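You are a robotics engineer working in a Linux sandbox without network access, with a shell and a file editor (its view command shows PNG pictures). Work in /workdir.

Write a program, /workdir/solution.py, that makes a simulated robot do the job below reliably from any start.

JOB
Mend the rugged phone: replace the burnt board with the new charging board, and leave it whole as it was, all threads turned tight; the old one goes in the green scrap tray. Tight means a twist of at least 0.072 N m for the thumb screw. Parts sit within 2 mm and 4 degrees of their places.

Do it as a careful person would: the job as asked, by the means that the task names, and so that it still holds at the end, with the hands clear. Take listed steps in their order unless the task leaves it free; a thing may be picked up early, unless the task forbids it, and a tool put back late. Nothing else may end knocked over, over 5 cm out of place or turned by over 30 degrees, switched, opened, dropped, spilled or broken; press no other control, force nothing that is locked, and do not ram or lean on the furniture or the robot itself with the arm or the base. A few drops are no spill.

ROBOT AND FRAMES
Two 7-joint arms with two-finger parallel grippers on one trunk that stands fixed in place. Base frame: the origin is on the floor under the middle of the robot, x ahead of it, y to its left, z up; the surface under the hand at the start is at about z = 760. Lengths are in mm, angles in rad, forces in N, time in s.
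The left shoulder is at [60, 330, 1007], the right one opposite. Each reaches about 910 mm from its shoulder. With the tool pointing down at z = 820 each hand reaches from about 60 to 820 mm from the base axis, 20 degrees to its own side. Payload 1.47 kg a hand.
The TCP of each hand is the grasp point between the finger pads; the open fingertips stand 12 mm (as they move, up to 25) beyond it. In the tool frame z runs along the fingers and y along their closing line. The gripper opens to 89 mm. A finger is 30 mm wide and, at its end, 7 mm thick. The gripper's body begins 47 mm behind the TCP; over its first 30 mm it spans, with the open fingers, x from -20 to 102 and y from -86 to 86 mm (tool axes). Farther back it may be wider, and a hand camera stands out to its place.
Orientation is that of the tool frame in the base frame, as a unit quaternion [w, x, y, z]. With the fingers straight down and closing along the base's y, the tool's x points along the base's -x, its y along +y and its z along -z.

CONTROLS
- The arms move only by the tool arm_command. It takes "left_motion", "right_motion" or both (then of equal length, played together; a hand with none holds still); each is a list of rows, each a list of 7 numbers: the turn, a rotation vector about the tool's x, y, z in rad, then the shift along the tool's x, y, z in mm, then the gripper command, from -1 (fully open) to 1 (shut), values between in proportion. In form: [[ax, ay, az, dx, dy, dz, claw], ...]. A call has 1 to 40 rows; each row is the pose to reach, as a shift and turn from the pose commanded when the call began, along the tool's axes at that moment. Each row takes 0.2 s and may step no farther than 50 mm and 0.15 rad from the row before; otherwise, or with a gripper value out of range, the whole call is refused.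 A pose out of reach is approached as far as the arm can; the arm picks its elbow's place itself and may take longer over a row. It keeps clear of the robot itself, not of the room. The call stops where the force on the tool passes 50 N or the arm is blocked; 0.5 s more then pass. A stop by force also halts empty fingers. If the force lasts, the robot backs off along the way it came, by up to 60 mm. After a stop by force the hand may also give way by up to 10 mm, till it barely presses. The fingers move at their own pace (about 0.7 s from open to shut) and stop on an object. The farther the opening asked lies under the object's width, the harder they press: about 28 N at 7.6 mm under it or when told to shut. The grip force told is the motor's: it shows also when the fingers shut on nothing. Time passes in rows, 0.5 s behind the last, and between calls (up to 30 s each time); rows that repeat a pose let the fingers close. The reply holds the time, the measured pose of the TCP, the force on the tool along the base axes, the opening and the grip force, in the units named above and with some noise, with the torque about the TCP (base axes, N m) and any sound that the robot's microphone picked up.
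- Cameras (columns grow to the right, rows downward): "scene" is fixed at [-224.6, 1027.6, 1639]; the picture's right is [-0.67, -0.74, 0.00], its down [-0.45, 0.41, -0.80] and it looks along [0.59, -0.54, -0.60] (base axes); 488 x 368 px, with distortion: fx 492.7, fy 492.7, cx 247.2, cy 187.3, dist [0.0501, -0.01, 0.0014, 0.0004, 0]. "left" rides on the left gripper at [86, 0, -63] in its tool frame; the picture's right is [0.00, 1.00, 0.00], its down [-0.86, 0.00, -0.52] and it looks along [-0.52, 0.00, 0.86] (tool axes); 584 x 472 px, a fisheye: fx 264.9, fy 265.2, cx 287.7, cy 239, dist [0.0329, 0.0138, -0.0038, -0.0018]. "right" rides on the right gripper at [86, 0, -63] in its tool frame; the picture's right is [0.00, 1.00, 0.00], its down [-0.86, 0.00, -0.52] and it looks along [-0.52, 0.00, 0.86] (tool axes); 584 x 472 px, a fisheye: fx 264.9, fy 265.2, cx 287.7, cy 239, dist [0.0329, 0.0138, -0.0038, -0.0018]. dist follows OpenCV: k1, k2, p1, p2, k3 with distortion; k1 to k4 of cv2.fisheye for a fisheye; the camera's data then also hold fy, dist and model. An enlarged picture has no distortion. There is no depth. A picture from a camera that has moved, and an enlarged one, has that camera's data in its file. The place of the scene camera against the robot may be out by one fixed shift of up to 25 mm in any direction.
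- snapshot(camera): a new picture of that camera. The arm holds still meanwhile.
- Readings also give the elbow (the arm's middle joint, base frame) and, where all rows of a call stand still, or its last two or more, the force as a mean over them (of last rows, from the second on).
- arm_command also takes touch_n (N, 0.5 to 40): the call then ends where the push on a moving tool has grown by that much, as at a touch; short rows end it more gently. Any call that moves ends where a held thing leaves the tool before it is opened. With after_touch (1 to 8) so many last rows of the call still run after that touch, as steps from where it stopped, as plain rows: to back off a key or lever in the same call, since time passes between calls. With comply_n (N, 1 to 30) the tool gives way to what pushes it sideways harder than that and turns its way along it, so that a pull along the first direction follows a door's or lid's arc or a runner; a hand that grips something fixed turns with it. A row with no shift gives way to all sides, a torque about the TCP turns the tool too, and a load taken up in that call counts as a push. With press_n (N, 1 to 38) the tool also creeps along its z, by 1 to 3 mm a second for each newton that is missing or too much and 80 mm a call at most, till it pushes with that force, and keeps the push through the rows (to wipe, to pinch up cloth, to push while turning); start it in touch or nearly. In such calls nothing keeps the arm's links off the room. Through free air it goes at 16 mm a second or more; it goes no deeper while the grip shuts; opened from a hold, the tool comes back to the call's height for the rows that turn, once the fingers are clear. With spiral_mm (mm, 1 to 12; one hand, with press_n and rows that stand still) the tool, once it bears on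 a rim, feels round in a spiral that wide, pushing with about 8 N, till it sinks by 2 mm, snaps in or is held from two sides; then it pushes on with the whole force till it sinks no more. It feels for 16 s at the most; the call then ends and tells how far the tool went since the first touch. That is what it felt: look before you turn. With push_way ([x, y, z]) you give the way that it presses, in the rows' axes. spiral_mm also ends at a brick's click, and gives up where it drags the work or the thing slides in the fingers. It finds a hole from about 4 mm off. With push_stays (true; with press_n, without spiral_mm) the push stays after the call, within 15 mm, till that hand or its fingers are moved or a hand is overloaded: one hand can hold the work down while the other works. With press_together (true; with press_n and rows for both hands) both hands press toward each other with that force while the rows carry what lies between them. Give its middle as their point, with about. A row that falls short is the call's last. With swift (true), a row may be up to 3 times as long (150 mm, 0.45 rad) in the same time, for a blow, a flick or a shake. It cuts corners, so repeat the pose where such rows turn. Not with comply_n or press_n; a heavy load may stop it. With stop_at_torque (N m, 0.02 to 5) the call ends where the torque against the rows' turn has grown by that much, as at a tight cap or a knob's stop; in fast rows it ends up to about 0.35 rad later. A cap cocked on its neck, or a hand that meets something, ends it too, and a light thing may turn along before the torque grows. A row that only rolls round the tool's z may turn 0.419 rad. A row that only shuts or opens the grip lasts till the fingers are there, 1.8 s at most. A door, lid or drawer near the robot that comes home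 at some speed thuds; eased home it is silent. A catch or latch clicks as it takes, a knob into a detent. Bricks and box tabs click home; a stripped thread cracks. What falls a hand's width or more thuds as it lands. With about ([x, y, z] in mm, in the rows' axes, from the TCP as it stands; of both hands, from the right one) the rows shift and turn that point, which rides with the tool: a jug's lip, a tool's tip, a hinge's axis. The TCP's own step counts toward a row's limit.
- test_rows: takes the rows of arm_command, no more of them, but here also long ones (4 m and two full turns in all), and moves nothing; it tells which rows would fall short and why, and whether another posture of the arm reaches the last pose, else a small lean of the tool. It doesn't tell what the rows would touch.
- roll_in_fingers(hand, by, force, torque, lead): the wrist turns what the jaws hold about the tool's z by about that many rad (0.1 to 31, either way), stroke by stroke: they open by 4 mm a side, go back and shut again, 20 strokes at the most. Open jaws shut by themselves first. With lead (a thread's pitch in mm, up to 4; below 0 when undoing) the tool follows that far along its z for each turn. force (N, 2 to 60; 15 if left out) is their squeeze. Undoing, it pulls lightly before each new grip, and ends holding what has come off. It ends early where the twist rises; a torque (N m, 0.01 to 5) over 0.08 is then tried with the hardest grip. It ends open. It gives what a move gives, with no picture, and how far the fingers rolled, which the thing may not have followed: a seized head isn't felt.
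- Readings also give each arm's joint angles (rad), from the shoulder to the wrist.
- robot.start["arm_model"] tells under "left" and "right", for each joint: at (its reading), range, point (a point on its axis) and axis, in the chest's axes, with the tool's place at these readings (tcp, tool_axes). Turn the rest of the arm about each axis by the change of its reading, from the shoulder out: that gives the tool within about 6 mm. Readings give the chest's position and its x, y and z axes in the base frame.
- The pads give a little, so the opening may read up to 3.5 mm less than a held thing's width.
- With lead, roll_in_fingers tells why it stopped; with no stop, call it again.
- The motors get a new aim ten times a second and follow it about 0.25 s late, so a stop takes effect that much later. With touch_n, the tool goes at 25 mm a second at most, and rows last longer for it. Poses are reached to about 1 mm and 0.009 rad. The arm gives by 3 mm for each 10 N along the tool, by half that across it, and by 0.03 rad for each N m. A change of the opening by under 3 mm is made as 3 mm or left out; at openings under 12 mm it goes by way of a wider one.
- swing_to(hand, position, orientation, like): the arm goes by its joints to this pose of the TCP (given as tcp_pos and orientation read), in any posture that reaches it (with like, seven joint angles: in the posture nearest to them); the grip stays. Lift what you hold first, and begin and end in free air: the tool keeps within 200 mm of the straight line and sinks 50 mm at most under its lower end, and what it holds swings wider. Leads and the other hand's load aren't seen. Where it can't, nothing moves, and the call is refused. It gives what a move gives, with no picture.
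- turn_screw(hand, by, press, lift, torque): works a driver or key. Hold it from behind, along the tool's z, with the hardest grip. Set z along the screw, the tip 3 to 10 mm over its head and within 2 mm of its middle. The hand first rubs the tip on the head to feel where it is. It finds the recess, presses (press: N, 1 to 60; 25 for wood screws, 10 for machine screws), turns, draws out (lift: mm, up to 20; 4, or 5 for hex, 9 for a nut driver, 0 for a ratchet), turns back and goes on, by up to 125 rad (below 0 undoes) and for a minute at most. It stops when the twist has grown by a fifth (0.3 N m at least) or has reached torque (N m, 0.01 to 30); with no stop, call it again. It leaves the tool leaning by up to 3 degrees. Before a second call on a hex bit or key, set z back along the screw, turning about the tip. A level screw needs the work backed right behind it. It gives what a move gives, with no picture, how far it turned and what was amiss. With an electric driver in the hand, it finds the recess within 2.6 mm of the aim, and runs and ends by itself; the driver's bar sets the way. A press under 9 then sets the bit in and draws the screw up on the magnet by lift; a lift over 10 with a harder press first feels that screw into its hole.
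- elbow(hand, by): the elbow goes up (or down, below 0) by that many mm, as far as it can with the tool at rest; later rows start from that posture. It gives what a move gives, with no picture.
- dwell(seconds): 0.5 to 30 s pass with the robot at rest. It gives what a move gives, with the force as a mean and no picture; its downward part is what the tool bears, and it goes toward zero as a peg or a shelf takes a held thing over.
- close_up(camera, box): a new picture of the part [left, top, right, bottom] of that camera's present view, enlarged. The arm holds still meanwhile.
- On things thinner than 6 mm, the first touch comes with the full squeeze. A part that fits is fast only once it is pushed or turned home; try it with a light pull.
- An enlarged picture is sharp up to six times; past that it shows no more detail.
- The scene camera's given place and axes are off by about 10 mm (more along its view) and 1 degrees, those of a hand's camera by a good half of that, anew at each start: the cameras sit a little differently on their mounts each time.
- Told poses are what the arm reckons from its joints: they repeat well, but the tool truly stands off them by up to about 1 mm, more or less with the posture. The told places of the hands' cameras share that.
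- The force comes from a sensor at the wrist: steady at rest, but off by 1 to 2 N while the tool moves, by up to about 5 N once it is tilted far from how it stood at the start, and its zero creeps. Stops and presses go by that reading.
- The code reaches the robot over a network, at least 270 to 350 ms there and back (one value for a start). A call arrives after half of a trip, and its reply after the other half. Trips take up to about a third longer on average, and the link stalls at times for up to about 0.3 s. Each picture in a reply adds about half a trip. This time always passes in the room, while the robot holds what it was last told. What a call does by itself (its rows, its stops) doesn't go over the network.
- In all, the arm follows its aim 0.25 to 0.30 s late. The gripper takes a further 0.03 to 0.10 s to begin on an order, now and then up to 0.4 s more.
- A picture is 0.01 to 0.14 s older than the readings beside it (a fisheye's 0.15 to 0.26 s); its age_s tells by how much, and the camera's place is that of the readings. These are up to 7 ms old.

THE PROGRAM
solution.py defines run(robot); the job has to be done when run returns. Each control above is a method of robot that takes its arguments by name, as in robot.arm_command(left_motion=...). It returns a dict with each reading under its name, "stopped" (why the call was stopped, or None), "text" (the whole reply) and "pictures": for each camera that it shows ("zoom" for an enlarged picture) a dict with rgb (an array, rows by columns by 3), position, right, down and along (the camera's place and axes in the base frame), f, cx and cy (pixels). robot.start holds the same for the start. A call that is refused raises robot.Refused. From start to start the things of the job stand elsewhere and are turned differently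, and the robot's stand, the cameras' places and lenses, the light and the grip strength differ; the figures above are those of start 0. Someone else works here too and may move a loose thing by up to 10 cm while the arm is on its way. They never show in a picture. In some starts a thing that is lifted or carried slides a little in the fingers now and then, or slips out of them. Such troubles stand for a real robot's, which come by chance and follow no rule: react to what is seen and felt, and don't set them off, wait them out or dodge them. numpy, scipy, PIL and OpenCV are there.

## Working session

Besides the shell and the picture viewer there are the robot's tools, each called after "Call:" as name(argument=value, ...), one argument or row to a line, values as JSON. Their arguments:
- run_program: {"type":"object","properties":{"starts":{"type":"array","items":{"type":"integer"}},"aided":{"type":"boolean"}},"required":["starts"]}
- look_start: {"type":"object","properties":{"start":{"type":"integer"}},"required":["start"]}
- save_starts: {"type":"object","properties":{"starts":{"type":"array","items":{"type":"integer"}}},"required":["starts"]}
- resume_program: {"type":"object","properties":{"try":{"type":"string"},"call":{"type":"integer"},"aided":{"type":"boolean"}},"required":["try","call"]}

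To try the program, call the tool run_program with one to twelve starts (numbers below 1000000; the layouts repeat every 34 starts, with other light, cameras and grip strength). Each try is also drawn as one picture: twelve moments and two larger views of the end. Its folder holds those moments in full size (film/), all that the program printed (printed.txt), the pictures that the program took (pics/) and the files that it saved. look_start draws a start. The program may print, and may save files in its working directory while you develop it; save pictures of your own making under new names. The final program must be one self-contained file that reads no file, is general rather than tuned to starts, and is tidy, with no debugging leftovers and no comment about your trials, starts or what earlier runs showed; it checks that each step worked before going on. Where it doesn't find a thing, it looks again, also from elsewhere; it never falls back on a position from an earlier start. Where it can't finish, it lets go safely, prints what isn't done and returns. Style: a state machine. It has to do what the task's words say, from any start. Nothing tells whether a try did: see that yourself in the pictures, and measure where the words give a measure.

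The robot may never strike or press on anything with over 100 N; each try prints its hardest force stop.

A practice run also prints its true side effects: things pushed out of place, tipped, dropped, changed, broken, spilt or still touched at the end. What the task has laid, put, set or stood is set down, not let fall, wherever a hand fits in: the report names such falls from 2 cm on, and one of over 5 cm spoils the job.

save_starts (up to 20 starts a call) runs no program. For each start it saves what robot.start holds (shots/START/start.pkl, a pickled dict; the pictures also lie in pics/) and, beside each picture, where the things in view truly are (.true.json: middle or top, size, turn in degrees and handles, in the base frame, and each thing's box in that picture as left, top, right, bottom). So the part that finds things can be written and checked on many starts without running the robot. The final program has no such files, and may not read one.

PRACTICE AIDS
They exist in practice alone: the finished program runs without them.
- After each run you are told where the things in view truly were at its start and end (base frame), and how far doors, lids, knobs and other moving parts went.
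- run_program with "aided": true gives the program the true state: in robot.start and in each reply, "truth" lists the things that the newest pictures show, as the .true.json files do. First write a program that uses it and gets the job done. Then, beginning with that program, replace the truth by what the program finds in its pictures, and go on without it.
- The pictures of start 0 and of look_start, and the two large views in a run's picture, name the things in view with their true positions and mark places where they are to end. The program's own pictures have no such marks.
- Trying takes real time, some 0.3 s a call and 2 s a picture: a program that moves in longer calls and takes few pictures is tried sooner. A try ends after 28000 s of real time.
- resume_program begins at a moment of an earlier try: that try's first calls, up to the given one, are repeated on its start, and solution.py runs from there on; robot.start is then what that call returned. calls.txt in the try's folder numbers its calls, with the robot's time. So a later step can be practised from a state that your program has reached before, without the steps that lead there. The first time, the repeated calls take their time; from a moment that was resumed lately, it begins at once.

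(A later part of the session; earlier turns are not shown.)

```bash
cd /workdir; cat src/00_head.py src/10_vision.py src/20_match.py
```

```text
"""Replaces the burnt charging board of a rugged phone.

The left hand fetches the new board; the right hand opens the phone, swaps the boards and closes it again.
Every part is found in the hand cameras' pictures before it is taken and checked there after it is set down.
Lengths are in mm, angles in rad, forces in N.
"""
from collections import Counter, namedtuple
from enum import Enum
from itertools import combinations

import cv2
import numpy as np
from scipy import ndimage
from scipy.optimize import least_squares
from scipy.spatial.transform import Rotation

# ---------------------------------------------------------------- geometry

UP = np.array([0.0, 0.0, 1.0])
OPEN = 88.8


def tip_length(width):
    """How far the fingertips stand beyond the TCP at an opening."""
    return float(np.interp(width, (0, 14, 26, 40, 56, 72, OPEN), (24.5, 25.3, 25.3, 24.3, 22.1, 18.2, 12.2)))


def rot(axis, angle):
    return Rotation.from_euler(axis, angle).as_matrix()


def rotvec(v):
    return Rotation.from_rotvec(v).as_matrix()


def pointing_down(yaw, lean=0.0):
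    """Tool axes with the fingers down. A lean raises the camera's side and sends the fingertips towards it."""
    return rot("z", yaw) @ np.diag([-1.0, 1.0, -1.0]) @ rot("y", lean)


def wrap(angle):
    return (angle + np.pi) % (2 * np.pi) - np.pi


class Pose:
    """A rigid frame. `a @ b` chains two frames, `a(points)` maps points out of the frame."""

    def __init__(self, p=(0, 0, 0), R=None):
        self.p = np.array(p, float)
        self.R = np.eye(3) if R is None else np.array(R, float)

    @staticmethod
    def level(x, y, z, yaw=0.0):
        return Pose((x, y, z), rot("z", yaw))

    def __matmul__(self, other):
        return Pose(self(other.p), self.R @ other.R)

    def __call__(self, points):
        return np.asarray(points, float) @ self.R.T + self.p

    def inv(self):
        return Pose(-self.R.T @ self.p, self.R.T)

    def moved(self, shift):
        return Pose(self.p + shift, self.R)

    def at_height(self, z):
        return Pose((self.p[0], self.p[1], z), self.R)

    def level_frame(self):
        return Pose.level(*self.p, self.yaw)

    def nudged(self, six):
        """Shifted and turned along its own axes by [dx, dy, dz, rx, ry, rz]."""
        return self @ Pose(six[:3], rotvec(six[3:]))

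    @property
    def yaw(self):
        return float(np.arctan2(self.R[1, 0], self.R[0, 0]))

    @property
    def tilt(self):
        return float(np.arccos(np.clip(abs(self.R[2, 2]), 0, 1)))

    @property
    def turn(self):
        return Rotation.from_matrix(self.R).as_rotvec()

    @property
    def angle(self):
        return float(np.linalg.norm(self.turn))


def rectangle(x0, x1, y0, y1):
    return np.array([[x0, y0], [x1, y0], [x1, y1], [x0, y1]], float)


def chamfered(x0, x1, y0, y1, cut):
    return np.array([[x0, y0 + cut], [x0 + cut, y0], [x1 - cut, y0], [x1, y0 + cut],
                     [x1, y1 - cut], [x1 - cut, y1], [x0 + cut, y1], [x0, y1 - cut]], float)


def disc(x, y, radius, corners=20):
    a = np.arange(corners) * 2 * np.pi / corners
    return np.c_[x + radius * np.cos(a), y + radius * np.sin(a)]


def raised(outline, z):
    return np.c_[outline, np.full(len(outline), z)]


# ---------------------------------------------------------------- pictures

class View:
    """A picture and the camera that took it; `mount` corrects the camera's told place."""

    def __init__(self, picture, mount=None, tool=None, width=OPEN):
        self.picture, self.tool, self.width = picture, tool, width
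        self.rgb = np.asarray(picture["rgb"], np.float32)
        u, _, vt = np.linalg.svd(np.column_stack([picture[k] for k in ("right", "down", "along")]))
        self.told = Pose(picture["position"], u @ vt)
        self.camera = self.told @ (mount or Pose())

    def project(self, points, camera=None):
        x, y, z = np.atleast_2d((camera or self.camera).inv()(points)).T
        pic = self.picture
        if pic.get("model") == "fisheye":
            r = np.hypot(x, y) + 1e-9
            t = np.arctan2(r, z)
            scale = t * np.polyval([*pic["dist"][3::-1], 1], t * t) / r
        else:
            scale = 1 / np.maximum(z, 1e-3)
        return np.c_[pic["cx"] + pic["f"] * x * scale, pic["cy"] + pic.get("fy", pic["f"]) * y * scale]

    def inside(self, uv, margin=1):
        rows, columns = self.rgb.shape[:2]
        return ((uv[..., 0] >= margin) & (uv[..., 0] < columns - 1 - margin)
                & (uv[..., 1] >= margin) & (uv[..., 1] < rows - 1 - margin))

    def behind(self, frame, corners, points):
        """Which points a box covers that is given by two opposite corners in a frame."""
        eye = frame.inv()(self.camera.p)
        hits = (np.array(corners)[:, None] - eye) / (frame.inv()(points) - eye + 1e-9)
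        enter, leave = hits.min(0).max(1), hits.max(0).min(1)
        return (enter < leave) & (enter < 1)

    def hidden(self, points, margin=0.0):
        """Which points the hand's own fingers cover."""
        inner, outer, tip = self.width / 2 - 0.5 - margin, self.width / 2 + 14 + margin, tip_length(self.width) + 1
        return np.any([self.behind(self.tool, [[-16 - margin, side * inner, -50], [16 + margin, side * outer, tip + margin]],
                                   points) for side in (-1, 1)], axis=0)

    def pixels_per_mm(self, point):
        return self.picture["f"] / np.linalg.norm(point - self.camera.p)

    def plan(self, frame, half_x, half_y, step):
        return Plan(self, frame, half_x, half_y, step)


class Plan:
    """A view resampled onto the x-y plane of a frame: columns run along x, rows along y."""

    def __init__(self, view, frame, half_x, half_y, step):
        self.frame, self.step = frame, step
        self.middle = np.array([round(half_x / step), round(half_y / step)])
        columns, rows = np.meshgrid(np.arange(2 * self.middle[0] + 1), np.arange(2 * self.middle[1] + 1))
        self.points = self.point(np.c_[columns.ravel(), rows.ravel()]).reshape(*rows.shape, 3)
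        uv = view.project(self.points.reshape(-1, 3)).reshape(*rows.shape, 2).astype(np.float32)
        rgb = view.rgb
        blur = 0.4 * step * view.pixels_per_mm(frame.p)
        if blur > 0.5:
            rgb = cv2.GaussianBlur(rgb, (0, 0), blur)
        self.rgb = cv2.remap(rgb, uv[..., 0], uv[..., 1], cv2.INTER_LINEAR, borderMode=cv2.BORDER_REPLICATE)
        self.seen = view.inside(uv)

    def point(self, cells):
        return self.frame(raised((np.atleast_2d(cells) - self.middle) * self.step, 0))

    def cell(self, points):
        return np.atleast_2d(self.frame.inv()(points))[:, :2] / self.step + self.middle
# ---------------------------------------------------------------- matching patterns to pictures

class Patch:
    """A flat, evenly coloured area of a part. With `against`, its rim serves for exact fits."""

    def __init__(self, outline, z, colour, against=None):
        self.outline, self.z = np.asarray(outline, float), z
        self.colour = None if colour is None else np.array(colour, float)
        self.against = against


class Pattern:
    """What a part looks like from above, in its own frame."""

    def __init__(self, patches, spacing):
        self.patches = patches
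        points, normals, weights = [], [], []
        for patch in patches:
            if patch.against is None:
                continue
            weight = patch.colour - patch.against
            for a, b in zip(patch.outline, np.roll(patch.outline, -1, axis=0)):
                length = np.linalg.norm(b - a)
                count = max(1, int(length / spacing))
                for k in range(count):
                    points.append([*(a + (b - a) * (k + 1) / (count + 1)), patch.z])
                    normals.append([(b[1] - a[1]) / length, (a[0] - b[0]) / length, 0])
                    weights.append(weight / np.linalg.norm(weight))
        self.points, self.normals, self.weights = map(np.array, (points, normals, weights))
        self.radius = max(np.linalg.norm(patch.outline, axis=1).max() for patch in patches)

    def paint(self, yaw, step):
        """The pattern as a small picture and the mask of its known cells."""
        fine, half = 3, int(self.radius / step) + 2
        size = 2 * half + 1
        canvas = np.zeros((size * fine, size * fine, 4), np.float32)
        for patch in self.patches:
            cells = (patch.outline @ rot("z", yaw)[:2, :2].T / step + half + 0.5) * fine - 0.5
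            value = (0, 0, 0, 0) if patch.colour is None else (*patch.colour, 1)
            cv2.fillPoly(canvas, [np.round(cells * 16).astype(np.int32)], value, shift=4)
        canvas = cv2.resize(canvas, (size, size), interpolation=cv2.INTER_AREA)
        cover = cv2.GaussianBlur(canvas, (0, 0), 0.7)
        return cover[..., :3] / np.maximum(cover[..., 3:], 1e-3), (canvas[..., 3] > 0.9).astype(np.float32)


def search(view, pattern, frame, reach, turns, step, keep=3):
    """The likeliest poses of a pattern in a frame's plane, within `reach` of its origin, as (likeness, pose)."""
    half = reach + pattern.radius + 3 * step
    plan = view.plan(frame, half, half, step)
    image = plan.rgb - plan.rgb.mean()
    squares = (image ** 2).sum(2)
    best, best_turn = -1.0, 0.0
    for turn in turns:
        colours, mask = pattern.paint(turn, step)
        cells = mask.sum()
        template = (colours - (colours * mask[..., None]).sum() / (3 * cells)) * mask[..., None]
        product = cv2.matchTemplate(image, template.astype(np.float32), cv2.TM_CCORR)
        total = cv2.matchTemplate(image.sum(2), mask, cv2.TM_CCORR)
        spread = cv2.matchTemplate(squares, mask, cv2.TM_CCORR) - total ** 2 / (3 * cells)
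        likeness = product / np.sqrt((np.maximum(spread, 0) + 200 * cells) * (template ** 2).sum())
        best_turn = np.where(likeness > best, turn, best_turn)
        best = np.maximum(best, likeness)
    rim = (image.shape[0] - best.shape[0]) // 2
    best = np.where(plan.seen[rim:-rim, rim:-rim], best, -1)
    return [(likeness, Pose(plan.point(np.add(cell, rim))[0], frame.R @ rot("z", best_turn[cell[::-1]])))
            for likeness, cell in peaks(best, keep, max(2, 0.12 * reach / step))]


def search_discs(view, radius, frame, reach, keep=1):
    """The likeliest poses of a mirroring disc, as (likeness, pose). Only its rim and its evenness tell."""
    step = max(0.15, reach / 150)
    blur, cells = max(0.8, 0.2 / step), radius / step
    plan = view.plan(frame, reach + radius + 2, reach + radius + 2, step)
    down, across = np.gradient(cv2.GaussianBlur(np.log(plan.rgb + 30), (0, 0), blur), axis=(0, 1))

    def strength(slope):
        size = blur * np.linalg.norm(slope, axis=2)
        return size / (size + 0.04)

    rim = np.mean([ndimage.shift(strength(x * across + y * down), (-y * cells, -x * cells), order=1)
                   for x, y in disc(0, 0, 1, 32)], axis=0)
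    inner = cv2.getStructuringElement(cv2.MORPH_ELLIPSE, (2 * int(cells - 2.5 * blur - 0.2 / step) + 1,) * 2)
    likeness = rim - cv2.filter2D(strength(np.hypot(across, down)), -1, inner / inner.sum())
    likeness[~plan.seen | (np.linalg.norm(plan.points - frame.p, axis=2) > reach)] = -1
    return [(value, Pose(plan.point(cell)[0], frame.R)) for value, cell in peaks(likeness, keep, cells)]


def peaks(scores, count, apart):
    """The highest scores and their (column, row), some cells apart."""
    scores = scores.astype(np.float32)
    for _ in range(count):
        _, score, _, cell = cv2.minMaxLoc(scores)
        yield score, cell
        cv2.circle(scores, cell, int(apart), -1, -1)


class Edges:
    """Where a pattern's rims truly lie in a view, sought within `reach` mm of where a pose puts them."""

    def __init__(self, view, pattern, pose, reach, camera=None):
        world = pose(pattern.points)
        normals = pattern.normals @ pose.R.T
        uv = view.project(world, camera)
        along = view.project(world + np.cross(pose.R[:, 2], normals), camera) - uv
        along /= np.linalg.norm(along, axis=1, keepdims=True) + 1e-9
        across = np.c_[-along[:, 1], along[:, 0]]
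        scale = ((view.project(world + normals, camera) - uv) * across).sum(1)
        across *= np.sign(scale)[:, None]
        scale = np.maximum(np.abs(scale), 1e-3)
        span = int(2 * np.clip(reach * np.median(scale), 2, 40)) + 6
        offsets = 0.5 * np.arange(-span, span + 1)
        profile = 0
        for side in (-1.0, 0.0, 1.0):
            at = (uv + side * along)[:, None] + offsets[:, None] * across[:, None]
            at = at.astype(np.float32)
            colours = cv2.remap(view.rgb, at[..., 0], at[..., 1], cv2.INTER_CUBIC)
            profile = profile + (colours * pattern.weights[:, None]).sum(2) / 3
        fall = -2 * ndimage.gaussian_filter1d(profile, 2.0, axis=1, order=1)
        rows = np.arange(len(uv))
        peak = 5 + np.argmax((fall * (1 - 0.4 * (offsets / offsets[-1]) ** 2))[:, 5:-5], axis=1)
        before, here, after = (fall[rows, peak + k] for k in (-1, 0, 1))
        shift = np.clip((after - before) / np.maximum(2 * (2 * here - before - after), 1e-6), -1, 1)
        self.visible = view.inside(uv, 4) & ~view.hidden(world)
        strong = (here > 3.0) & (here >= before - 0.05 * here) & (here >= after - 0.05 * here)
        self.used = self.visible & strong
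        self.view, self.points = view, pattern.points[self.used]
        self.across, self.scale = across[self.used], scale[self.used]
        self.pixels = (uv + (offsets[peak] + 0.5 * shift)[:, None] * across)[self.used]

    def misses(self, pose, camera=None):
        """How far, in mm, each rim point lies from the edge found for it."""
        if not len(self.points):
            return np.zeros(0)
        return ((self.view.project(pose(self.points), camera) - self.pixels) * self.across).sum(1) / self.scale

    def hits(self, pose):
        return (np.abs(self.misses(pose)) < np.maximum(0.3, 0.8 / self.scale)).sum()


def robust(misses, scale):
    return np.sign(misses) * np.sqrt(np.log1p((misses / scale) ** 2))


LEVEL = (30, 30, 0.01, 1e-4, 1e-4, 0.5)
FREE = (30, 30, 30, 0.5, 0.5, 0.5)
HELD = (30, 30, 30, 0.02, 0.5, 0.1)
FIXED = (0.01, 0.01, 0.01, 1e-4, 1e-4, 1e-4)


def fit(views, pattern, pose, doubt=LEVEL, reaches=(2.5, 1.2, 0.6)):
    """Refines a pose on the edges in some views, and tells which share of the rims then agrees with them.

    `doubt` is how far each of the pose's six numbers may be off.
    """
    doubt, six = np.array(doubt, float), np.zeros(6)
    for reach in reaches:
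        edges = [Edges(view, pattern, pose.nudged(six * doubt), reach) for view in views]

        def errors(x):
            trial = pose.nudged(x * doubt)
            return np.concatenate([robust(e.misses(trial), 0.25 * reach) for e in edges] + [x])

        six = least_squares(errors, six, x_scale="jac", max_nfev=25).x
    pose = pose.nudged(six * doubt)
    expected = max(sum(e.visible.sum() for e in edges), 0.27 * len(pattern.points))
    return pose, sum(e.hits(pose) for e in edges) / expected


def solve_mount(sightings, pattern, pose, pose_doubt):
    """How a hand's camera truly sits, and where the pattern is, from (view, fitted pose) pairs."""
    doubt = np.r_[[6, 6, 6, 0.012, 0.012, 0.012], pose_doubt]
    edges = [Edges(view, pattern, seen, 0.6) for view, seen in sightings]
    targets = [view.camera.inv()(seen(pattern.points[::12])) for view, seen in sightings]

    def unpack(x):
        x = x * doubt
        return Pose(x[:3], rotvec(x[3:6])), pose.nudged(x[6:])

    def rough(x):
        mount, trial = unpack(x)
        return np.concatenate([((view.told @ mount).inv()(trial(pattern.points[::12])) - target).ravel()
                               for (view, _), target in zip(sightings, targets)] + [x])

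    def exact(x):
        mount, trial = unpack(x)
        return np.concatenate([robust(e.misses(trial, e.view.told @ mount), 0.4) for e in edges] + [x])

    x = least_squares(exact, least_squares(rough, np.zeros(12)).x, x_scale="jac", max_nfev=40).x
    mount, pose = unpack(x)
    return mount, pose, max(np.median(np.abs(e.misses(pose, e.view.told @ mount))) for e in edges)
```

```bash
cd /workdir; cat src/30_parts.py src/40_hand.py
```

```text
# ---------------------------------------------------------------- the parts
# A part's frame lies on its top face. x runs along the phone towards its speaker end, z points up.

TABLE = 760.0
PHONE_TOP = TABLE + 35.0
POSTS = (-77.0, 77.0)                           # where the screws go
HEAD, AROUND_HEAD, ON_HEAD = 14.0, 23.0, 5.0    # a screw head's width, and the openings round it and on it
PITCH, THREAD = 0.7, 30.0                       # mm a turn; rad from tight to free
LEAD = PITCH / (2 * np.pi)

ORANGE, SLATE, GREY, WHITE = (215, 110, 55), (65, 65, 70), (115, 115, 130), (210, 210, 220)
BLACK, BLUE, BRASS, YELLOW = (30, 28, 30), (55, 75, 135), (190, 150, 50), (210, 190, 45)
RED, GREEN, OLIVE = (185, 70, 70), (40, 130, 70), (75, 75, 40)

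SHELL_PATTERN = Pattern(
    [Patch(chamfered(-86, 86, -38, 38, 8), 0, ORANGE), Patch(rectangle(-25, 25, -9, 9), 0, SLATE),
     Patch(chamfered(-68.95, -51.05, 0.05, 29.95, 3.2), 0.2, SLATE, ORANGE)]
    + [Patch(rectangle(x - 1.22, x + 1.22, y, y + 18), 0.7, SLATE, ORANGE)
       for x in -34.76 + 8 * np.arange(13) for y in (-32, 14)]
    + [Patch(disc(x, 0, 12), 0, None) for x in POSTS], spacing=3.0)

PHONE_PATTERN = Pattern(
    [Patch(rectangle(-72, -38, -27, 27), -11, BLUE), Patch(rectangle(-68, -56, -26, -4), -9.55, WHITE, BLUE)]
    + [Patch(rectangle(-67, -57, y - 5, y + 5), -5.35, WHITE) for y in (8, 21)]
    + [Patch(disc(-62.1, y, 3.25, 12), -5.35, BLACK, WHITE) for y in (8, 21)]
    + [Patch(disc(x, 0, 4.55), -1.8, BRASS) for x in POSTS]
    + [Patch(disc(x, 0, 2.2, 16), -1.8, BLACK, BRASS) for x in POSTS], spacing=2.0)

BATTERY_PATTERN = Pattern(
    [Patch(rectangle(-33, 31.5, -27, 27), 0, YELLOW), Patch(rectangle(-30, 30, -25, 25), 0, WHITE, YELLOW),
     Patch(rectangle(-33.5, -30.5, -12, 12), 0, RED), Patch(rectangle(-13, 12, -19, -13.5), 0, GREY),
     Patch(rectangle(-19, 18, 2.5, 8), 0, (150, 150, 165)), Patch(rectangle(-23, 23, 11, 17), 0, (150, 150, 165))],
    spacing=2.0)

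SPEAKER_PATTERN = Pattern(
    [Patch(rectangle(-14, 14, -27, 27), 0, GREY), Patch(rectangle(-28, -14, -20, 20), 0, GREY),
     Patch(rectangle(-7.95, 7.95, -16.95, 16.95), 0, WHITE, GREY)]
    + [Patch(rectangle(-5.95, 5.95, y - 0.78, y + 0.78), 0, SLATE, WHITE) for y in 3.19 * (np.arange(10) - 4.5)],
    spacing=1.5)


def board_pattern(colour, marks):
    return Pattern([Patch(rectangle(-12, 12, -24, 24), -3, colour), *marks,
                    Patch(rectangle(-9.9, 1.9, -21.9, -12.1), -0.3, WHITE, SLATE),
                    Patch(disc(-4, 16, 5), -0.1, WHITE, SLATE)], spacing=1.2)


NEW_BOARD_PATTERN = board_pattern(GREEN, [Patch(rectangle(4.7, 11.7, -4, 4), -1.0, WHITE, SLATE),
                                          Patch(rectangle(-8, -1, -6, 8), -2, SLATE)])
OLD_BOARD_PATTERN = board_pattern(OLIVE, [Patch(disc(*blot), -1, BLACK) for blot in
                                          ((4, 0, 7), (-2, -6, 7), (5, 9, 5), (6, -12, 4))])
SPARE_PATTERN = Pattern([Patch(rectangle(-30, 30, -36, 36), 0, WHITE), *NEW_BOARD_PATTERN.patches], spacing=3.0)


# The tool's pose in a part's frame, the width that it then holds, and how wide the fingers open round it.
Grip = namedtuple("Grip", "pose width opening")


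def level_grip(x, depth, width, opening):
    return Grip(Pose((x, 0, tip_length(width) - depth), pointing_down(0)), width, opening)


def corner_grip(corner, yaw, lean, width, opening):
    """A grip by a leaning hand, given by the point between the fingertips' lowest corners."""
    axes = pointing_down(yaw, lean)
    return Grip(Pose(corner - axes @ (-15, 0, tip_length(width)), axes), width, opening)


def board_side_grip(lean):
    """A board taken across its narrow width, by a hand that leans as far as its reach needs."""
    corner = (0, -min(15, 2 / np.tan(lean + 1e-3)), -5.4 - 4 * np.sin(lean))
    return corner_grip(corner, -np.pi / 2, lean, 24, 36)


# Only a finger's corner fits between the guides at a board's ends. The hand may lean either way along the phone.
BOARD_END_GRIPS = (corner_grip((3, 0, -5.4), 0, 0.35, 48, 56), corner_grip((-4.5, 0, -5.4), np.pi, 0.4, 48, 56))

ALL_ROUND = np.radians(np.arange(0, 360, 9))
NEARLY = np.radians(np.arange(-12, 13, 3))
EITHER_WAY = np.r_[NEARLY, NEARLY + np.pi]


class Part:
    """A thing to be found and, but for the phone itself, to be handled."""

    def __init__(self, name, pattern, grain, size, height, seat=(0, 0, 0), entry=0, grip=None, rest=None, repeat=0):
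        self.name, self.pattern = name, pattern
        self.grain, self.repeat = grain, repeat             # a cell size that resolves its pattern; its period along x
        self.size, self.height = np.array(size), height     # half its length and width; its whole height
        self.radius = float(np.hypot(*size))
        self.rest = rest or Pose((0, 0, height))            # how it lies on a flat surface
        self.seat, self.entry = Pose(seat), entry           # its place in the phone; how deep it sinks in there
        self.leeway = max(1.2, 0.3 * entry)                 # it counts as in if it stops no higher than this
        self.grip = grip                                    # how the right hand takes it
        self.pose = None                                    # where it was last seen

    @property
    def room(self):
        """Half the length and width that it takes up with the open fingers round it."""
        return np.maximum(self.size, (24, self.grip.opening / 2 + 13) if self.grip else 0)

    def lies_on_table(self):
        return abs(self.pose.p[2] - TABLE - self.rest.p[2]) < 4 and abs(self.pose.tilt - self.rest.tilt) < 0.1

    def guesses(self, view, frame, reach):
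        """Poses, in a wide stretch round a frame, that are worth a closer look."""
        step = max(2 * self.grain, reach / 130)
        return [pose for _, pose in search(view, self.pattern, frame, reach, ALL_ROUND, step, keep=4)]

    def match(self, view, frame, reach, turns=NEARLY, doubt=FREE):
        """Its pose near a frame as a view shows it, or None."""
        reaches = self.grain * np.array([2, 1.3, 0.8, 0.5])
        guesses = search(view, self.pattern, frame, reach, turns, self.grain, keep=2)
        fits = [fit([view], self.pattern, guess, doubt, reaches)
                for likeness, guess in guesses if likeness > max(0.25, 0.85 * guesses[0][0])]
        if fits and self.repeat:
            best = max(fits, key=lambda result: result[1])[0]
            fits += [fit([view], self.pattern, best @ Pose((x, 0, 0)), doubt, reaches[2:])
                     for x in (-self.repeat, self.repeat)]
        pose, agreement = max(fits, key=lambda result: result[1], default=(None, 0))
        return pose if agreement > 0.7 else None

    def measure(self, view, expected, reach, doubt=FREE):
        """Its pose near the expected one, or None. It is truest if the part lies in the expected plane."""
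        pose = self.match(view, expected, reach, doubt=doubt)
        if pose:
            offset = expected.inv() @ pose
            if abs(offset.p[2]) < 2.2 and offset.tilt < np.clip(1.5 / max(self.size), 0.03, 0.07):
                flat, agreement = fit([view], self.pattern, expected @ offset.level_frame().at_height(0), LEVEL)
                return flat if agreement > 0.82 else pose
        return pose


class Screw(Part):
    """A thumb screw, known by the round top of its head. Out of the phone it stands on its flat tip."""

    TOP = 6.3

    def __init__(self, name, x):
        super().__init__(name, None, 0, (7, 7), 16.0, (x, 0, 10 + LEAD * THREAD), 2.7,
                         level_grip(0, 7.8, HEAD, AROUND_HEAD))
        self.fast, self.tight = True, False     # it is in its thread; it has been tightened afresh
        self.undone = 0.0                       # how far it is turned back from tight

    def guesses(self, view, frame, reach):
        found = search_discs(view, self.TOP, frame.at_height(TABLE + self.height), reach, keep=4)
        return [Pose.level(*pose.p, self.pose.yaw) for _, pose in found]

    def match(self, view, frame, reach, turns=None, doubt=FREE):
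        likeness, pose = search_discs(view, self.TOP, frame, reach)[0]
        return pose if likeness > 0.45 else None

    def measure(self, view, expected, reach, doubt=FREE):
        """A held screw that seems to have shifted far has slid down the fingers instead."""
        pose = self.match(view, expected, reach)
        if pose and doubt is HELD and np.linalg.norm(pose.p - expected.p) > 1.2:
            ray = pose.p - view.camera.p
            pose = pose.moved(ray * ((expected.p - pose.p)[:2] @ ray[:2]) / (ray[:2] @ ray[:2]))
        return pose
# ---------------------------------------------------------------- the hands

CLEAR = PHONE_TOP + 75.0     # a TCP height at which empty fingers pass over everything low on the bench


class Setback(Exception):
    """A step did not work out; it may be tried again, or the job may go back to an earlier state."""

    def __init__(self, reason, back_to=None):
        super().__init__(reason)
        self.back_to = back_to


class Hand:
    """One arm with its gripper and camera."""

    ROLL_LIMIT = 2.72
    ELBOW_UP = (-0.26, -0.75, 0.0, 2.45, 0.0, 1.44, -1.83)     # the joints at rest; from here none meets its stop

    def __init__(self, robot, side):
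        self.robot, self.side = robot, side
        self.sign = 1 if side == "left" else -1
        self.shoulder = np.array([60.0, 330.0 * self.sign, 1007.0])
        self.lens = robot.start["pictures"][side]
        self.read(robot.start)
        self.eye = self.pose.inv() @ View(self.lens).told
        self.mount = Pose()
        self.opening = OPEN
        self.load = self.hold = self.held_by = None    # the part in the fingers, its pose in the tool, the grip

    def read(self, reply, aim=None):
        """Takes in a reply's readings and tells why its call was stopped, if it was.

        The tool scatters round the pose commanded, so that one is tracked, as a running mean of the readings.
        """
        w, x, y, z = reply[self.side + "_orientation"]
        self.pose = Pose(reply[self.side + "_tcp_pos"], Rotation.from_quat([x, y, z, w]).as_matrix())
        self.width = reply[self.side + "_width"]
        self.force = np.array(reply.get(self.side + "_mean force", reply[self.side + "_ft_force"]), float)
        self.swivel, self.wrist = (reply[self.side + "_joint angles"][k] for k in (2, 6))
        self.at_rest = False
        stopped = reply.get("stopped")
        miss = (aim or self.pose).inv() @ self.pose
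        if aim and not stopped and np.linalg.norm(miss.p) < 4 and miss.angle < 0.04:
            self.readings += 1
            self.aim = aim.nudged(np.r_[miss.p, miss.turn] / min(self.readings, 6))
            return None
        self.aim, self.readings = self.pose, 1
        return stopped or (aim and "it fell short")

    def reaches(self, pose, spare=6.0):
        """Whether the arm reaches a pose, or each of a stack of poses that share their axes."""
        x, y, along = (pose.R.T @ (self.shoulder - pose((0, 0, -246.7))).T)
        return np.hypot(along, np.hypot(x, y) - 76.0) <= 649.0 - spare

    def turns_to(self, pose):
        """Whether the wrist stays well off its stops at a pose."""
        return np.abs(self.heading(pose) - self.bearing(pose.p) - self.sign * np.pi) < self.ROLL_LIMIT - 0.3

    def bearing(self, point):
        return np.arctan2(point[..., 1] - self.shoulder[1], point[..., 0] - self.shoulder[0])

    def heading(self, pose, wrist=0.0):
        """A pose's yaw, counted on the turn of the wrist that lies nearest to the given one."""
        near = self.bearing(pose.p) + self.sign * (np.pi + wrist)
        return near + wrap(np.arctan2(-pose.R[0, 1], pose.R[1, 1]) - near)

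    def send(self, steps, **options):
        """Plays rows of [turn, shift]; tells why they were stopped, if they were."""
        claw = float(np.clip(1 - 2 * self.opening / OPEN, -1, 1))
        rows = [[*map(float, step), claw] for step in steps]
        reply = self.robot.arm_command(**{self.side + "_motion": rows}, **options)
        return self.read(reply, self.aim @ Pose(rows[-1][3:6], rotvec(rows[-1][:3])))

    def move(self, *targets, pace=45.0, **options):
        """Goes through the targets in straight lines, turning the way that keeps the wrist off its stops."""
        poses, start, yaw = [], self.aim, self.heading(self.aim, self.wrist)
        for target in targets:
            turn = self.heading(target) - yaw
            if abs(wrap(turn)) < 0.1:
                turn = wrap(turn)
            bend = Pose(R=start.R.T @ rot("z", -turn) @ target.R).turn
            count = int(max(np.linalg.norm(target.p - start.p) / pace, (abs(turn) + np.linalg.norm(bend)) / 0.14)) + 1
            poses += [Pose(start.p + t * (target.p - start.p), rot("z", t * turn) @ start.R @ rotvec(t * bend))
                      for t in np.arange(1, count + 1) / count]
            start, yaw = target, yaw + turn
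        base = self.aim
        for first in range(0, len(poses), 21):
            steps = [base.inv() @ pose for pose in poses[first:first + 21]]
            stopped = self.send([[*step.turn, *step.p] for step in steps], **options)
            if stopped:
                return stopped
            base = base @ steps[-1]
        return None

    def go(self, *targets, pace=45.0):
        """A move through free air that has to arrive."""
        stopped = self.move(*targets, pace=pace)
        self.check_load()
        if np.linalg.norm(self.pose.p - targets[-1].p) > 8:
            raise Setback(f"the {self.side} hand did not get there ({stopped})")

    def travel(self, target, height, pace=45.0):
        """Goes to a pose by way of a level path on which the TCP keeps at or above `height`."""
        if np.linalg.norm(target.p[:2] - self.aim.p[:2]) < 12:
            return self.go(target, pace=pace)
        corners = [pose.at_height(height) for pose in (self.aim, target) if pose.p[2] < height - 2]
        return self.go(*corners, target, pace=pace)

    def retire(self):
        """Goes up and back to its own side, and rests there with the elbow up."""
        rest = Pose((320, 400 * self.sign, 1040), pointing_down(self.sign * np.pi / 2))
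        if np.linalg.norm(self.pose.p - rest.p) > 10:
            if self.pose.p[2] < CLEAR:
                self.rise(CLEAR - self.pose.p[2], pace=40)
            self.opening = OPEN
            self.go(Pose((min(self.pose.p[0], 380), self.pose.p[1], 1020), self.pose.R), rest)
        if abs(self.swivel) > 0.3:
            x, y, z, w = Rotation.from_matrix(rest.R).as_quat().tolist()
            self.read(self.robot.swing_to(hand=self.side, position=rest.p.tolist(), orientation=[w, x, y, z],
                                          like=list(self.ELBOW_UP)))

    def climb(self, by, pace, **options):
        """Straight up (or down, below 0) without turning; tells whether it was stopped."""
        count = min(int(abs(by) / pace) + 1, 40)
        start, readings, shift = self.aim, self.readings, self.aim.R.T @ UP * by
        stopped = self.send([[0, 0, 0, *(shift * k / count)] for k in range(1, count + 1)], **options)
        if stopped and np.linalg.norm((self.pose.p - start.p)[:2]) < 2:
            self.aim, self.readings = start.at_height(self.pose.p[2]), readings
        self.check_load()
        return bool(stopped)

    def rise(self, by, pace=20.0):
        self.climb(by, pace)

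    def sink(self, by, touch, pace=1.2):
        """Straight down till it touches something; tells whether it did."""
        return self.climb(-by, pace, touch_n=touch)

    def roll(self, angle, sink=0.0, pace=0.41, regrip=None, **options):
        """Turns about the tool's z, after setting the fingers to a new opening if one is given."""
        count = min(int(abs(angle) / pace) + 1, 39)
        steps = [[0, 0, angle * k / count, 0, 0, sink * k / count] for k in range(1, count + 1)]
        if regrip is not None:
            self.opening = regrip
            steps.insert(0, np.zeros(6))
        return self.send(steps, **options)

    def roll_left(self, way):
        """How far the tool can still roll one way (1 or -1) about its z."""
        return way * self.ROLL_LIMIT + self.sign * self.wrist

    def grip(self, opening):
        self.opening = opening
        self.send([np.zeros(6)])

    def settle(self, rows=2):
        """Waits till the arm has stopped creeping."""
        self.send([np.zeros(6)] * rows)
        self.at_rest = True

    def weigh(self):
        """The load that hangs on the tool, as a mean over a moment at rest."""
        self.settle(4)
        return -self.force[2]

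    def feel_round(self, width, force):
        """Presses down and feels round in a spiral till what it holds drops into a recess; tells how far it sank."""
        before = self.pose.p[2]
        self.send([np.zeros(6)] * 2, press_n=force, spiral_mm=width, push_way=(-self.aim.R[2]).tolist())
        self.check_load()
        return before - self.pose.p[2]

    def is_held_down(self, idle, pull):
        """Tries what the fingers grip with a light pull of some mm, and eases it back if it is fast."""
        self.rise(pull, pace=1)
        fast = self.weigh() - idle > 0.9
        if fast:
            self.sink(pull + 0.5, touch=3, pace=1)
        return fast

    def check_load(self):
        """Raises a setback if the part has left the fingers."""
        part = self.load
        if part and self.width < self.held_by.width - 3:
            part.pose, self.load = (self.pose @ self.hold).level_frame(), None
            raise Setback(f"the {part.name} slipped out of the fingers")

    def looking_from(self, place, axes):
        """The tool's pose that puts the camera at a place."""
        return Pose(place - axes @ self.eye.p, axes)

    def snapshot(self):
        return self.view(self.robot.snapshot(camera=self.side)["pictures"][self.side])

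    def close_up(self, point, radius):
        """An enlarged picture of what lies within a radius of a point."""
        if not self.at_rest:
            self.settle()
        ahead = View(self.lens)
        uv = ahead.project(point + raised(disc(0, 0, radius), 0), self.pose @ self.eye @ self.mount)
        size = np.array(ahead.rgb.shape[1::-1])
        low, high = np.clip(uv.min(0), 0, size - 40), np.clip(uv.max(0), 40, size)
        half = min(max((high - low).max() / 2, 30), size.min() / 2)
        middle = np.clip((low + high) / 2, half, size - half)
        box = [int(v) for v in (*(middle - half), *(middle + half))]
        return self.view(self.robot.close_up(camera=self.side, box=box)["pictures"]["zoom"])

    def view(self, picture):
        """A picture of this hand's camera; its place also tells where the tool has come to rest."""
        self.pose = View(picture).told @ self.eye.inv()
        return View(picture, self.mount, self.pose, self.width)
```

```bash
cd /workdir; cat src/50_bench.py; sed -n 1,330p src/60_job.py
```

```text
# ---------------------------------------------------------------- the bench

TRAY_RIM, TRAY_FLOOR = TABLE + 24.0, TABLE + 4.0
TRAY_SIZE, TRAY_ROOM = np.array([65.0, 50.0]), np.array([58.0, 43.0])     # half its length and width, outside and in


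def find_tray(view, around, reach):
    """The scrap tray's pose at the height of its rim, long side along x, or None."""
    plan = view.plan(Pose((*around[:2], TRAY_RIM)), reach + 85, reach + 85, 2.0)
    r, g, b = np.moveaxis(cv2.GaussianBlur(plan.rgb, (0, 0), 1) + 3, 2, 0)
    green = plan.seen & (g > r) & (g > b) & (r + b < 1.58 * g) & (b > 0.42 * g)
    green = ndimage.binary_opening(ndimage.binary_fill_holes(ndimage.binary_closing(green)), iterations=3)
    labels, count = ndimage.label(green)
    for label in range(1, count + 1):
        cells = np.argwhere(labels == label)[:, ::-1].astype(np.float32)
        middle, (a, b), angle = cv2.minAreaRect(cells)
        if 105 < 2 * max(a, b) < 155 and 78 < 2 * min(a, b) < 120 and len(cells) > 0.6 * a * b:
            return Pose(plan.point(middle)[0], rot("z", np.radians(angle + (0 if a > b else 90))))
    return None


class Bench:
    """A map of the table top. A place counts as bare where it looks the same from different viewpoints."""

    STEP = 4.0

    def __init__(self, views, phone, boxes):
        """`boxes` are the things known to stand there, as (pose of the top, half sizes)."""
        plans = [view.plan(Pose((phone.p[0], -270, TABLE)), 280, 560, self.STEP) for view in views]
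        self.points = plans[0].points
        seen = [plan.seen & self.in_sight(view, boxes) for view, plan in zip(views, plans)]
        shades = [np.log(cv2.GaussianBlur(plan.rgb, (0, 0), 0.7) + 25) for plan in plans]
        unlike = np.full(seen[0].shape, -1.0)
        for a, b in combinations(range(len(views)), 2):
            both = seen[a] & seen[b]
            weight = both.astype(np.float32)
            difference = (shades[a] - shades[b]) * weight[..., None]
            difference -= cv2.GaussianBlur(difference, (0, 0), 6) / (cv2.GaussianBlur(weight, (0, 0), 6)[..., None] + 1e-6)
            unlike = np.where(both, np.maximum(unlike, np.abs(difference).max(2)), unlike)
        on_table = self.points[..., 0] > self.front_edge(shades, seen, phone)
        labels, _ = ndimage.label(ndimage.binary_opening(unlike > 0.16) & on_table, np.ones((3, 3)))
        self.raised = (labels > 0) & (np.bincount(labels.ravel())[labels] > 24)
        solid = ndimage.binary_fill_holes(ndimage.binary_closing(self.raised, iterations=3))
        self.bare = on_table & (unlike >= 0) & ~solid
        slopes = [np.linalg.norm(np.gradient(shade, axis=(0, 1)), axis=(0, 3)) * known for shade, known in zip(shades, seen)]
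        self.plain = np.sum(slopes, axis=0) < 0.15 * np.sum(seen, axis=0)
        self.refusals = 0

    def in_sight(self, view, boxes):
        points = self.points.reshape(-1, 3)
        clear = ~view.hidden(points, 4) & (np.linalg.norm(points - view.camera.p, axis=1) < 1.9 * (view.camera.p[2] - TABLE))
        for pose, (x, y) in boxes:
            clear &= ~view.behind(pose, [[-x - 6, -y - 6, -50], [x + 6, y + 6, 0]], points)
        return clear.reshape(self.points.shape[:2])

    def front_edge(self, shades, seen, phone):
        """The x of the table's front edge: the strongest long line between the robot and the phone."""
        steps = np.concatenate([np.linalg.norm(np.gradient(shade, axis=1), axis=2)[known.any(1)]
                                * known[known.any(1)] for shade, known in zip(shades, seen)])
        xs = self.points[0, :, 0]
        return xs[np.argmax(np.where(xs < phone.p[0] - 50, np.percentile(steps, 55, axis=0), 0))]

    def covered(self, pose, half):
        """The cells under a rectangle."""
        return (np.abs(pose.level_frame().inv()(self.points)[..., :2]) < half).all(2)

    def rule_out(self, point):
        """Marks a place where a part could not be set down."""
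        self.refusals += 1
        self.bare &= ~self.covered(Pose(point), (30, 30))

    def spots(self, half, yaw, taken):
        """The bare places for a rectangle, and how good each is. Plain ones are best: a pattern may hide a hem."""
        free = self.bare.copy()
        for pose, size in taken:
            free &= ~self.covered(pose, size)
        span = int(np.hypot(*half) / self.STEP) + 1
        cells = np.dstack(np.meshgrid(*[self.STEP * np.arange(-span, span + 1)] * 2))
        shape = (np.abs(cells @ rot("z", yaw)[:2, :2]) <= half).all(2).astype(np.uint8)
        fits, plain = (cv2.erode(mask.astype(np.uint8), shape, borderValue=0) > 0 for mask in (free, self.plain))
        room = ndimage.distance_transform_edt(fits) * self.STEP
        return self.points[fits], (8 * np.minimum(room, 20) + 400 * plain)[fits]

    def crosses_clutter(self, start, end, radius, known):
        """Whether something of unknown height stands within a radius of a straight path."""
        clutter = self.raised.copy()
        for pose, size in known:
            clutter &= ~self.covered(pose, np.add(size, 45))
        path = np.linspace(start[:2], end[:2], 25)
        return bool((np.linalg.norm(self.points[clutter][:, None, :2] - path, axis=2) < radius).any())
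# ---------------------------------------------------------------- the job

class State(Enum):
    SURVEY = "finding the phone, the new board and the scrap tray"
    CALIBRATE = "calibrating the hand cameras"
    FETCH_BOARD = "fetching the new board"
    SCREWS_OUT = "taking out the thumb screws"
    SHELL_OFF = "taking off the back shell"
    BATTERY_OUT = "taking out the battery"
    SPEAKER_OUT = "taking out the speaker"
    SCRAP_BOARD = "putting the burnt board in the scrap tray"
    BOARD_IN = "fitting the new board"
    SPEAKER_IN = "fitting the speaker"
    BATTERY_IN = "fitting the battery"
    SHELL_ON = "fitting the back shell"
    SCREWS_IN = "starting the thumb screws"
    TIGHTEN = "tightening the thumb screws"
    DONE = "done"


OUTLOOKS = ((640, -550, 1100), (640, -360, 1100), (640, -170, 1100), (620, 20, 1100))
DETOURS = ((0, 0, 0), (-50, 60, 0), (20, -50, -30), (-20, 110, 30))
FROM_ABOVE = pointing_down(np.pi, 0.44)
NUDGES = ((0, 0), (0, 0), (0.7, 0), (-0.7, 0), (0, 0.7), (0, -0.7), (0, 0), (0.7, 0.7), (-0.7, -0.7), (0.7, -0.7),
          (-0.7, 0.7), (1.4, 0), (-1.4, 0))
TIGHT = 0.12    # N m, well over the 0.072 asked for


class Repair:
    """The state machine. Each state is a method that returns the next state or raises a setback."""

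    ATTEMPTS = 6

    def __init__(self, robot):
        self.robot = robot
        self.left, self.right = Hand(robot, "left"), Hand(robot, "right")
        self.phone = Part("phone", PHONE_PATTERN, 0.9, (105, 56), 35.0)
        self.shell = Part("back shell", SHELL_PATTERN, 1.5, (86, 38), 14.0, (0, 0, 0), 12.0,
                          level_grip(0, -2.7, 16, 30), repeat=8.0)
        self.battery = Part("battery", BATTERY_PATTERN, 1.0, (34, 27), 9.0, (4.1, 0, -2.5), 9.0,
                            level_grip(-3, 6.7, 54, 64))
        self.speaker = Part("speaker", SPEAKER_PATTERN, 0.5, (30, 27), 12.0, (56, 0, -2.1), 6.0,
                            level_grip(0, 4.8, 54, 64), rest=Pose((0, 0, 8.8), rot("y", 0.21)))
        self.old_board = Part("burnt board", OLD_BOARD_PATTERN, 0.6, (12, 24), 6.0, (56, 0, -8.2), 2.5)
        self.new_board = Part("new board", NEW_BOARD_PATTERN, 0.6, (12, 24), 6.0, (56, 0, -8.2), 2.5)
        self.screws = (Screw("upper thumb screw", POSTS[0]), Screw("lower thumb screw", POSTS[1]))
        self.parts = (self.shell, self.battery, self.speaker, self.old_board, self.new_board, *self.screws)
        self.tray = self.spare_tray = self.bench = None
        self.overviews, self.sightings = [], []
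        self.scrapper = self.right                  # the hand that takes the burnt board to the tray
        self.phone_measured = False
        self.surveys = 0

    def run(self, state=State.SURVEY):
        setbacks = Counter()
        while state is not State.DONE:
            try:
                state = self.step(state)
            except (Setback, self.robot.Refused) as trouble:
                print(f"While {state.value}: {trouble}")
                setbacks[state] += 1
                if setbacks[state] == self.ATTEMPTS:
                    break
                state = getattr(trouble, "back_to", None) or state
        self.withdraw()
        left_over = [later.value for later in list(State)[list(State).index(state):-1]]
        print("Not done: " + "; ".join(left_over) if left_over else "The phone is mended.")

    def step(self, state):
        for hand in (self.left, self.right):
            if hand.load:
                self.park(hand)
        return getattr(self, state.name.lower())()

    def withdraw(self):
        """Sets down whatever is held, if need be right where it is, and takes both hands clear."""
        for hand in (self.left, self.right):
            for action in (self.park, self.let_down, Hand.retire):
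                try:
                    if bool(hand.load) != (action is Hand.retire):
                        action(hand)
                except (Setback, self.robot.Refused) as trouble:
                    print(f"While withdrawing: {trouble}")

    # ------------------------------------------------------------ states

    def survey(self):
        """Looks over the bench from a row of outlooks, which is another one each time."""
        hand = self.right
        self.left.retire()
        hand.retire()
        self.overviews, self.sightings, self.tray = [], [], None
        hand.opening, hand.mount = 12.0, Pose()
        detour, self.surveys = DETOURS[self.surveys % len(DETOURS)], self.surveys + 1
        for outlook in np.add(OUTLOOKS, detour):
            hand.travel(hand.looking_from(outlook, FROM_ABOVE), CLEAR)
            view = hand.snapshot()
            self.overviews.append(view)
            guess = search(view, SHELL_PATTERN, Pose((*outlook[:2], PHONE_TOP)), 260, ALL_ROUND, 3.0)[0][1]
            self.sight_shell(hand, guess, self.sightings)
            self.tray = find_tray(view, outlook, 330) or self.tray
        if not self.sightings or not self.tray:
            raise Setback("the phone or the scrap tray is not in sight")
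        self.shell.pose = self.sightings[-1][1].at_height(PHONE_TOP).level_frame()
        return State.CALIBRATE

    def calibrate(self):
        self.calibrate_right()
        self.phone.pose = self.shell.pose
        self.map_bench()
        self.calibrate_left()
        return State.FETCH_BOARD

    def fetch_board(self):
        """The spare tray is beyond the right hand's reach, so the left one brings the board over."""
        board = self.new_board
        board.grip = BOARD_END_GRIPS[0]
        self.right.retire()
        self.locate(self.left, board)
        self.spare_tray = self.spare_tray or board.pose @ Pose((36, 0, 0))
        if not (board.lies_on_table() and self.right_reaches(board.pose, board.grip)):
            self.take(self.left, board)
            self.park(self.left)
        self.left.retire()
        return State.SCREWS_OUT

    def screws_out(self):
        for screw in self.screws:
            if screw.fast:
                self.unscrew(screw)
                self.park(self.right)
            self.locate(self.right, screw)
        return State.SHELL_OFF

    def shell_off(self):
        self.take_out(self.shell)
        return State.BATTERY_OUT

    def battery_out(self):
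        self.take_out(self.battery)
        return State.SPEAKER_OUT

    def speaker_out(self):
        self.take_out(self.speaker)
        return State.SCRAP_BOARD

    def scrap_board(self):
        board, hand = self.old_board, self.scrapper
        board.pose = board.pose or self.phone.pose @ board.seat
        board.grip = self.board_grip()
        (self.right if hand is self.left else self.left).retire()
        self.locate(hand, board)
        if not self.in_tray(board):
            self.take(hand, board)
            self.set_down(hand, self.carry_to_tray(hand))
            self.locate(hand, board)
            if not self.in_tray(board):
                raise Setback("the burnt board does not lie in the tray")
        self.left.retire()
        return State.BOARD_IN

    def board_in(self):
        board, needed = self.new_board, self.board_grip()
        if not self.right_reaches(board.pose, needed, 8):
            board.grip = BOARD_END_GRIPS[0]
            if not self.right_reaches(board.pose, board.grip, 8):
                raise Setback("the new board lies beyond the right hand's reach", State.FETCH_BOARD)
            self.locate(self.right, board)
            self.take(self.right, board)
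            board.grip = needed
            self.park(self.right)
        board.grip = needed
        self.put_in(board)
        return State.SPEAKER_IN

    def speaker_in(self):
        self.put_in(self.speaker)
        return State.BATTERY_IN

    def battery_in(self):
        self.put_in(self.battery)
        return State.SHELL_ON

    def shell_on(self):
        self.put_in(self.shell)
        return State.SCREWS_IN

    def screws_in(self):
        hand = self.right
        for screw in self.screws:
            if not screw.fast:
                self.measure_closed_phone()
                self.locate(hand, screw)
                self.take(hand, screw)
                self.start_screw(screw)
                screw.fast, screw.undone = True, THREAD
        return State.TIGHTEN

    def tighten(self):
        hand = self.right
        for screw in self.screws:
            if screw.tight:
                continue
            self.straddle(screw)
            while screw.undone > 5 and not self.stroke(screw, screw.undone - 4, stop_at_torque=0.07):
                pass
            hand.roll(hand.roll_left(-1), regrip=AROUND_HEAD)
            screw.tight = any(self.holds_torque(screw) for _ in range(4))
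            self.leave_screw()
            if not screw.tight:
                screw.undone = THREAD
                raise Setback(f"the {screw.name} does not come tight")
        return State.DONE

    # ------------------------------------------------------------ getting ready

    def calibrate_right(self):
        """Works out how the right camera truly sits, from the views of the shell so far and two close ones."""
        hand, shell, sightings = self.right, self.shell, list(self.sightings)
        hand.mount, shell.pose, _ = solve_mount(sightings, SHELL_PATTERN, shell.pose, LEVEL)
        inward = np.append(hand.shoulder[:2] - shell.pose.p[:2], 0)
        over = shell.pose.p + 20 * inward / np.linalg.norm(inward) + 85 * UP
        hand.opening = OPEN
        for yaw in (-1.9, -0.4):
            hand.travel(Pose(over, pointing_down(yaw)), CLEAR)
            if not self.sight_shell(hand, shell.pose, sightings):
                raise Setback("the phone is not where it was seen", State.SURVEY)
        hand.mount, shell.pose, miss = solve_mount(sightings, SHELL_PATTERN, shell.pose, LEVEL)
        if miss > 0.45:
            raise Setback("the views of the phone do not agree", State.SURVEY)
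        hand.retire()

    def map_bench(self):
        views = [View(view.picture, self.right.mount, view.tool, view.width) for view in self.overviews]
        self.tray = find_tray(views[-1], self.tray.p, 40) or self.tray
        self.bench = Bench(views, self.phone.pose, [(self.phone.pose, self.phone.size), (self.tray, TRAY_SIZE)])
        found = [search(view, SPARE_PATTERN, Pose(view.camera.p + (100, 130, 0)).at_height(TABLE + 17), 300,
                        ALL_ROUND, 2.0)[0] for view in views[-2:]]
        self.new_board.pose = max(found, key=lambda match: match[0])[1]

    def calibrate_left(self):
        """Works out how the left camera truly sits, from one view of the shell."""
        hand, shell, sightings = self.left, self.shell, []
        for lean in np.radians(np.arange(0, 70, 5)):
            axes = pointing_down(np.pi + hand.bearing(shell.pose.p) + 0.35, lean)
            outlook = hand.looking_from(shell.pose.p - 280 * (axes @ hand.eye.R[:, 2]), axes)
            if hand.reaches(outlook, 15):
                break
        hand.go(Pose((380, 120, 1000), outlook.R), outlook)
        if not self.sight_shell(hand, shell.pose, sightings):
            raise Setback("the left camera does not see the phone", State.SURVEY)
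        hand.mount = solve_mount(sightings, SHELL_PATTERN, shell.pose, FIXED)[0]

    # ------------------------------------------------------------ screws

    def unscrew(self, screw):
        """Turns a screw out of its thread and lifts it."""
        hand = self.right
        self.straddle(screw)
        if screw.undone >= THREAD:
            self.unbind(screw)
        while screw.undone < THREAD - 3.5:
            self.stroke(screw, -THREAD)
        for _ in range(3):
            hand.grip(AROUND_HEAD)
            idle = hand.weigh()
            self.stroke(screw, -THREAD)
            if not hand.is_held_down(idle, 2.5):
                screw.fast = False
                hand.load, hand.held_by, hand.hold = screw, screw.grip, screw.grip.pose.inv()
                return hand.rise(8, pace=3)
        self.leave_screw()
        raise Setback(f"the {screw.name} is still in its thread")

    def unbind(self, screw):
        """Frees a screw that has dropped back into its thread, or that is too stiff for the usual grip."""
        hand = self.right
        self.stroke(screw, 3.5)
        hand.read(self.robot.roll_in_fingers(hand=hand.side, by=-1.5, force=60, torque=2 * TIGHT))
        screw.undone = 0.0

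    def start_screw(self, screw):
        """Sets the held screw on its post, here and there round the middle, till the thread takes it."""
        hand, seat = self.right, self.phone.pose @ screw.seat
        self.carry(hand, seat)
        idle = hand.weigh()
        for nudge in NUDGES:
            if not any(nudge):
                self.remeasure_hold(hand)
            high = self.lower_onto(seat @ Pose((*nudge, 0)))
            if high < -3:
                break
            if high < 2 and hand.is_held_down(idle, 1.7):
                return self.release(hand, seat)
        hand.rise(25, pace=4)
        raise Setback(f"the {screw.name} does not take its thread")

    def screw_grip(self, screw):
        """Where the TCP belongs on a screw that is in the phone."""
        sunk = LEAD * np.clip(THREAD - screw.undone, 0, THREAD)
        return (self.phone.pose @ screw.seat @ screw.grip.pose).p - sunk * UP

    def straddle(self, screw):
        hand = self.right
        self.measure_closed_phone()
        hand.opening = AROUND_HEAD
        grip = Pose(self.screw_grip(screw), pointing_down(self.phone.pose.yaw))
        hand.travel(grip.moved(22 * UP), grip.p[2] + 22)
        if hand.move(grip, pace=4, touch_n=4):
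            hand.rise(40)
            raise Setback(f"the fingers met something over the {screw.name}")

    def stroke(self, screw, angle, **options):
        """Winds the wrist back and turns a screw by up to an angle (above 0 does it up); tells if it was stopped."""
        hand, way = self.right, np.sign(angle)
        hand.roll(hand.roll_left(-way), regrip=AROUND_HEAD)
        before = hand.heading(hand.aim, hand.wrist)
        grip = Pose(self.screw_grip(screw), pointing_down(before))
        error = grip.inv() @ hand.aim
        if np.linalg.norm(error.p) > 0.45 or error.angle > 0.008:
            hand.move(grip, pace=5)
        angle = way * min(abs(angle), abs(hand.roll_left(way)))
        stopped = hand.roll(angle, LEAD * angle, regrip=ON_HEAD, **options)
        if abs(hand.width - HEAD) > 2.5:
            self.leave_screw()
            raise Setback(f"the fingers missed the {screw.name}")
        screw.undone -= before - hand.heading(hand.pose, hand.wrist)
        return bool(stopped)

    def holds_torque(self, screw):
```

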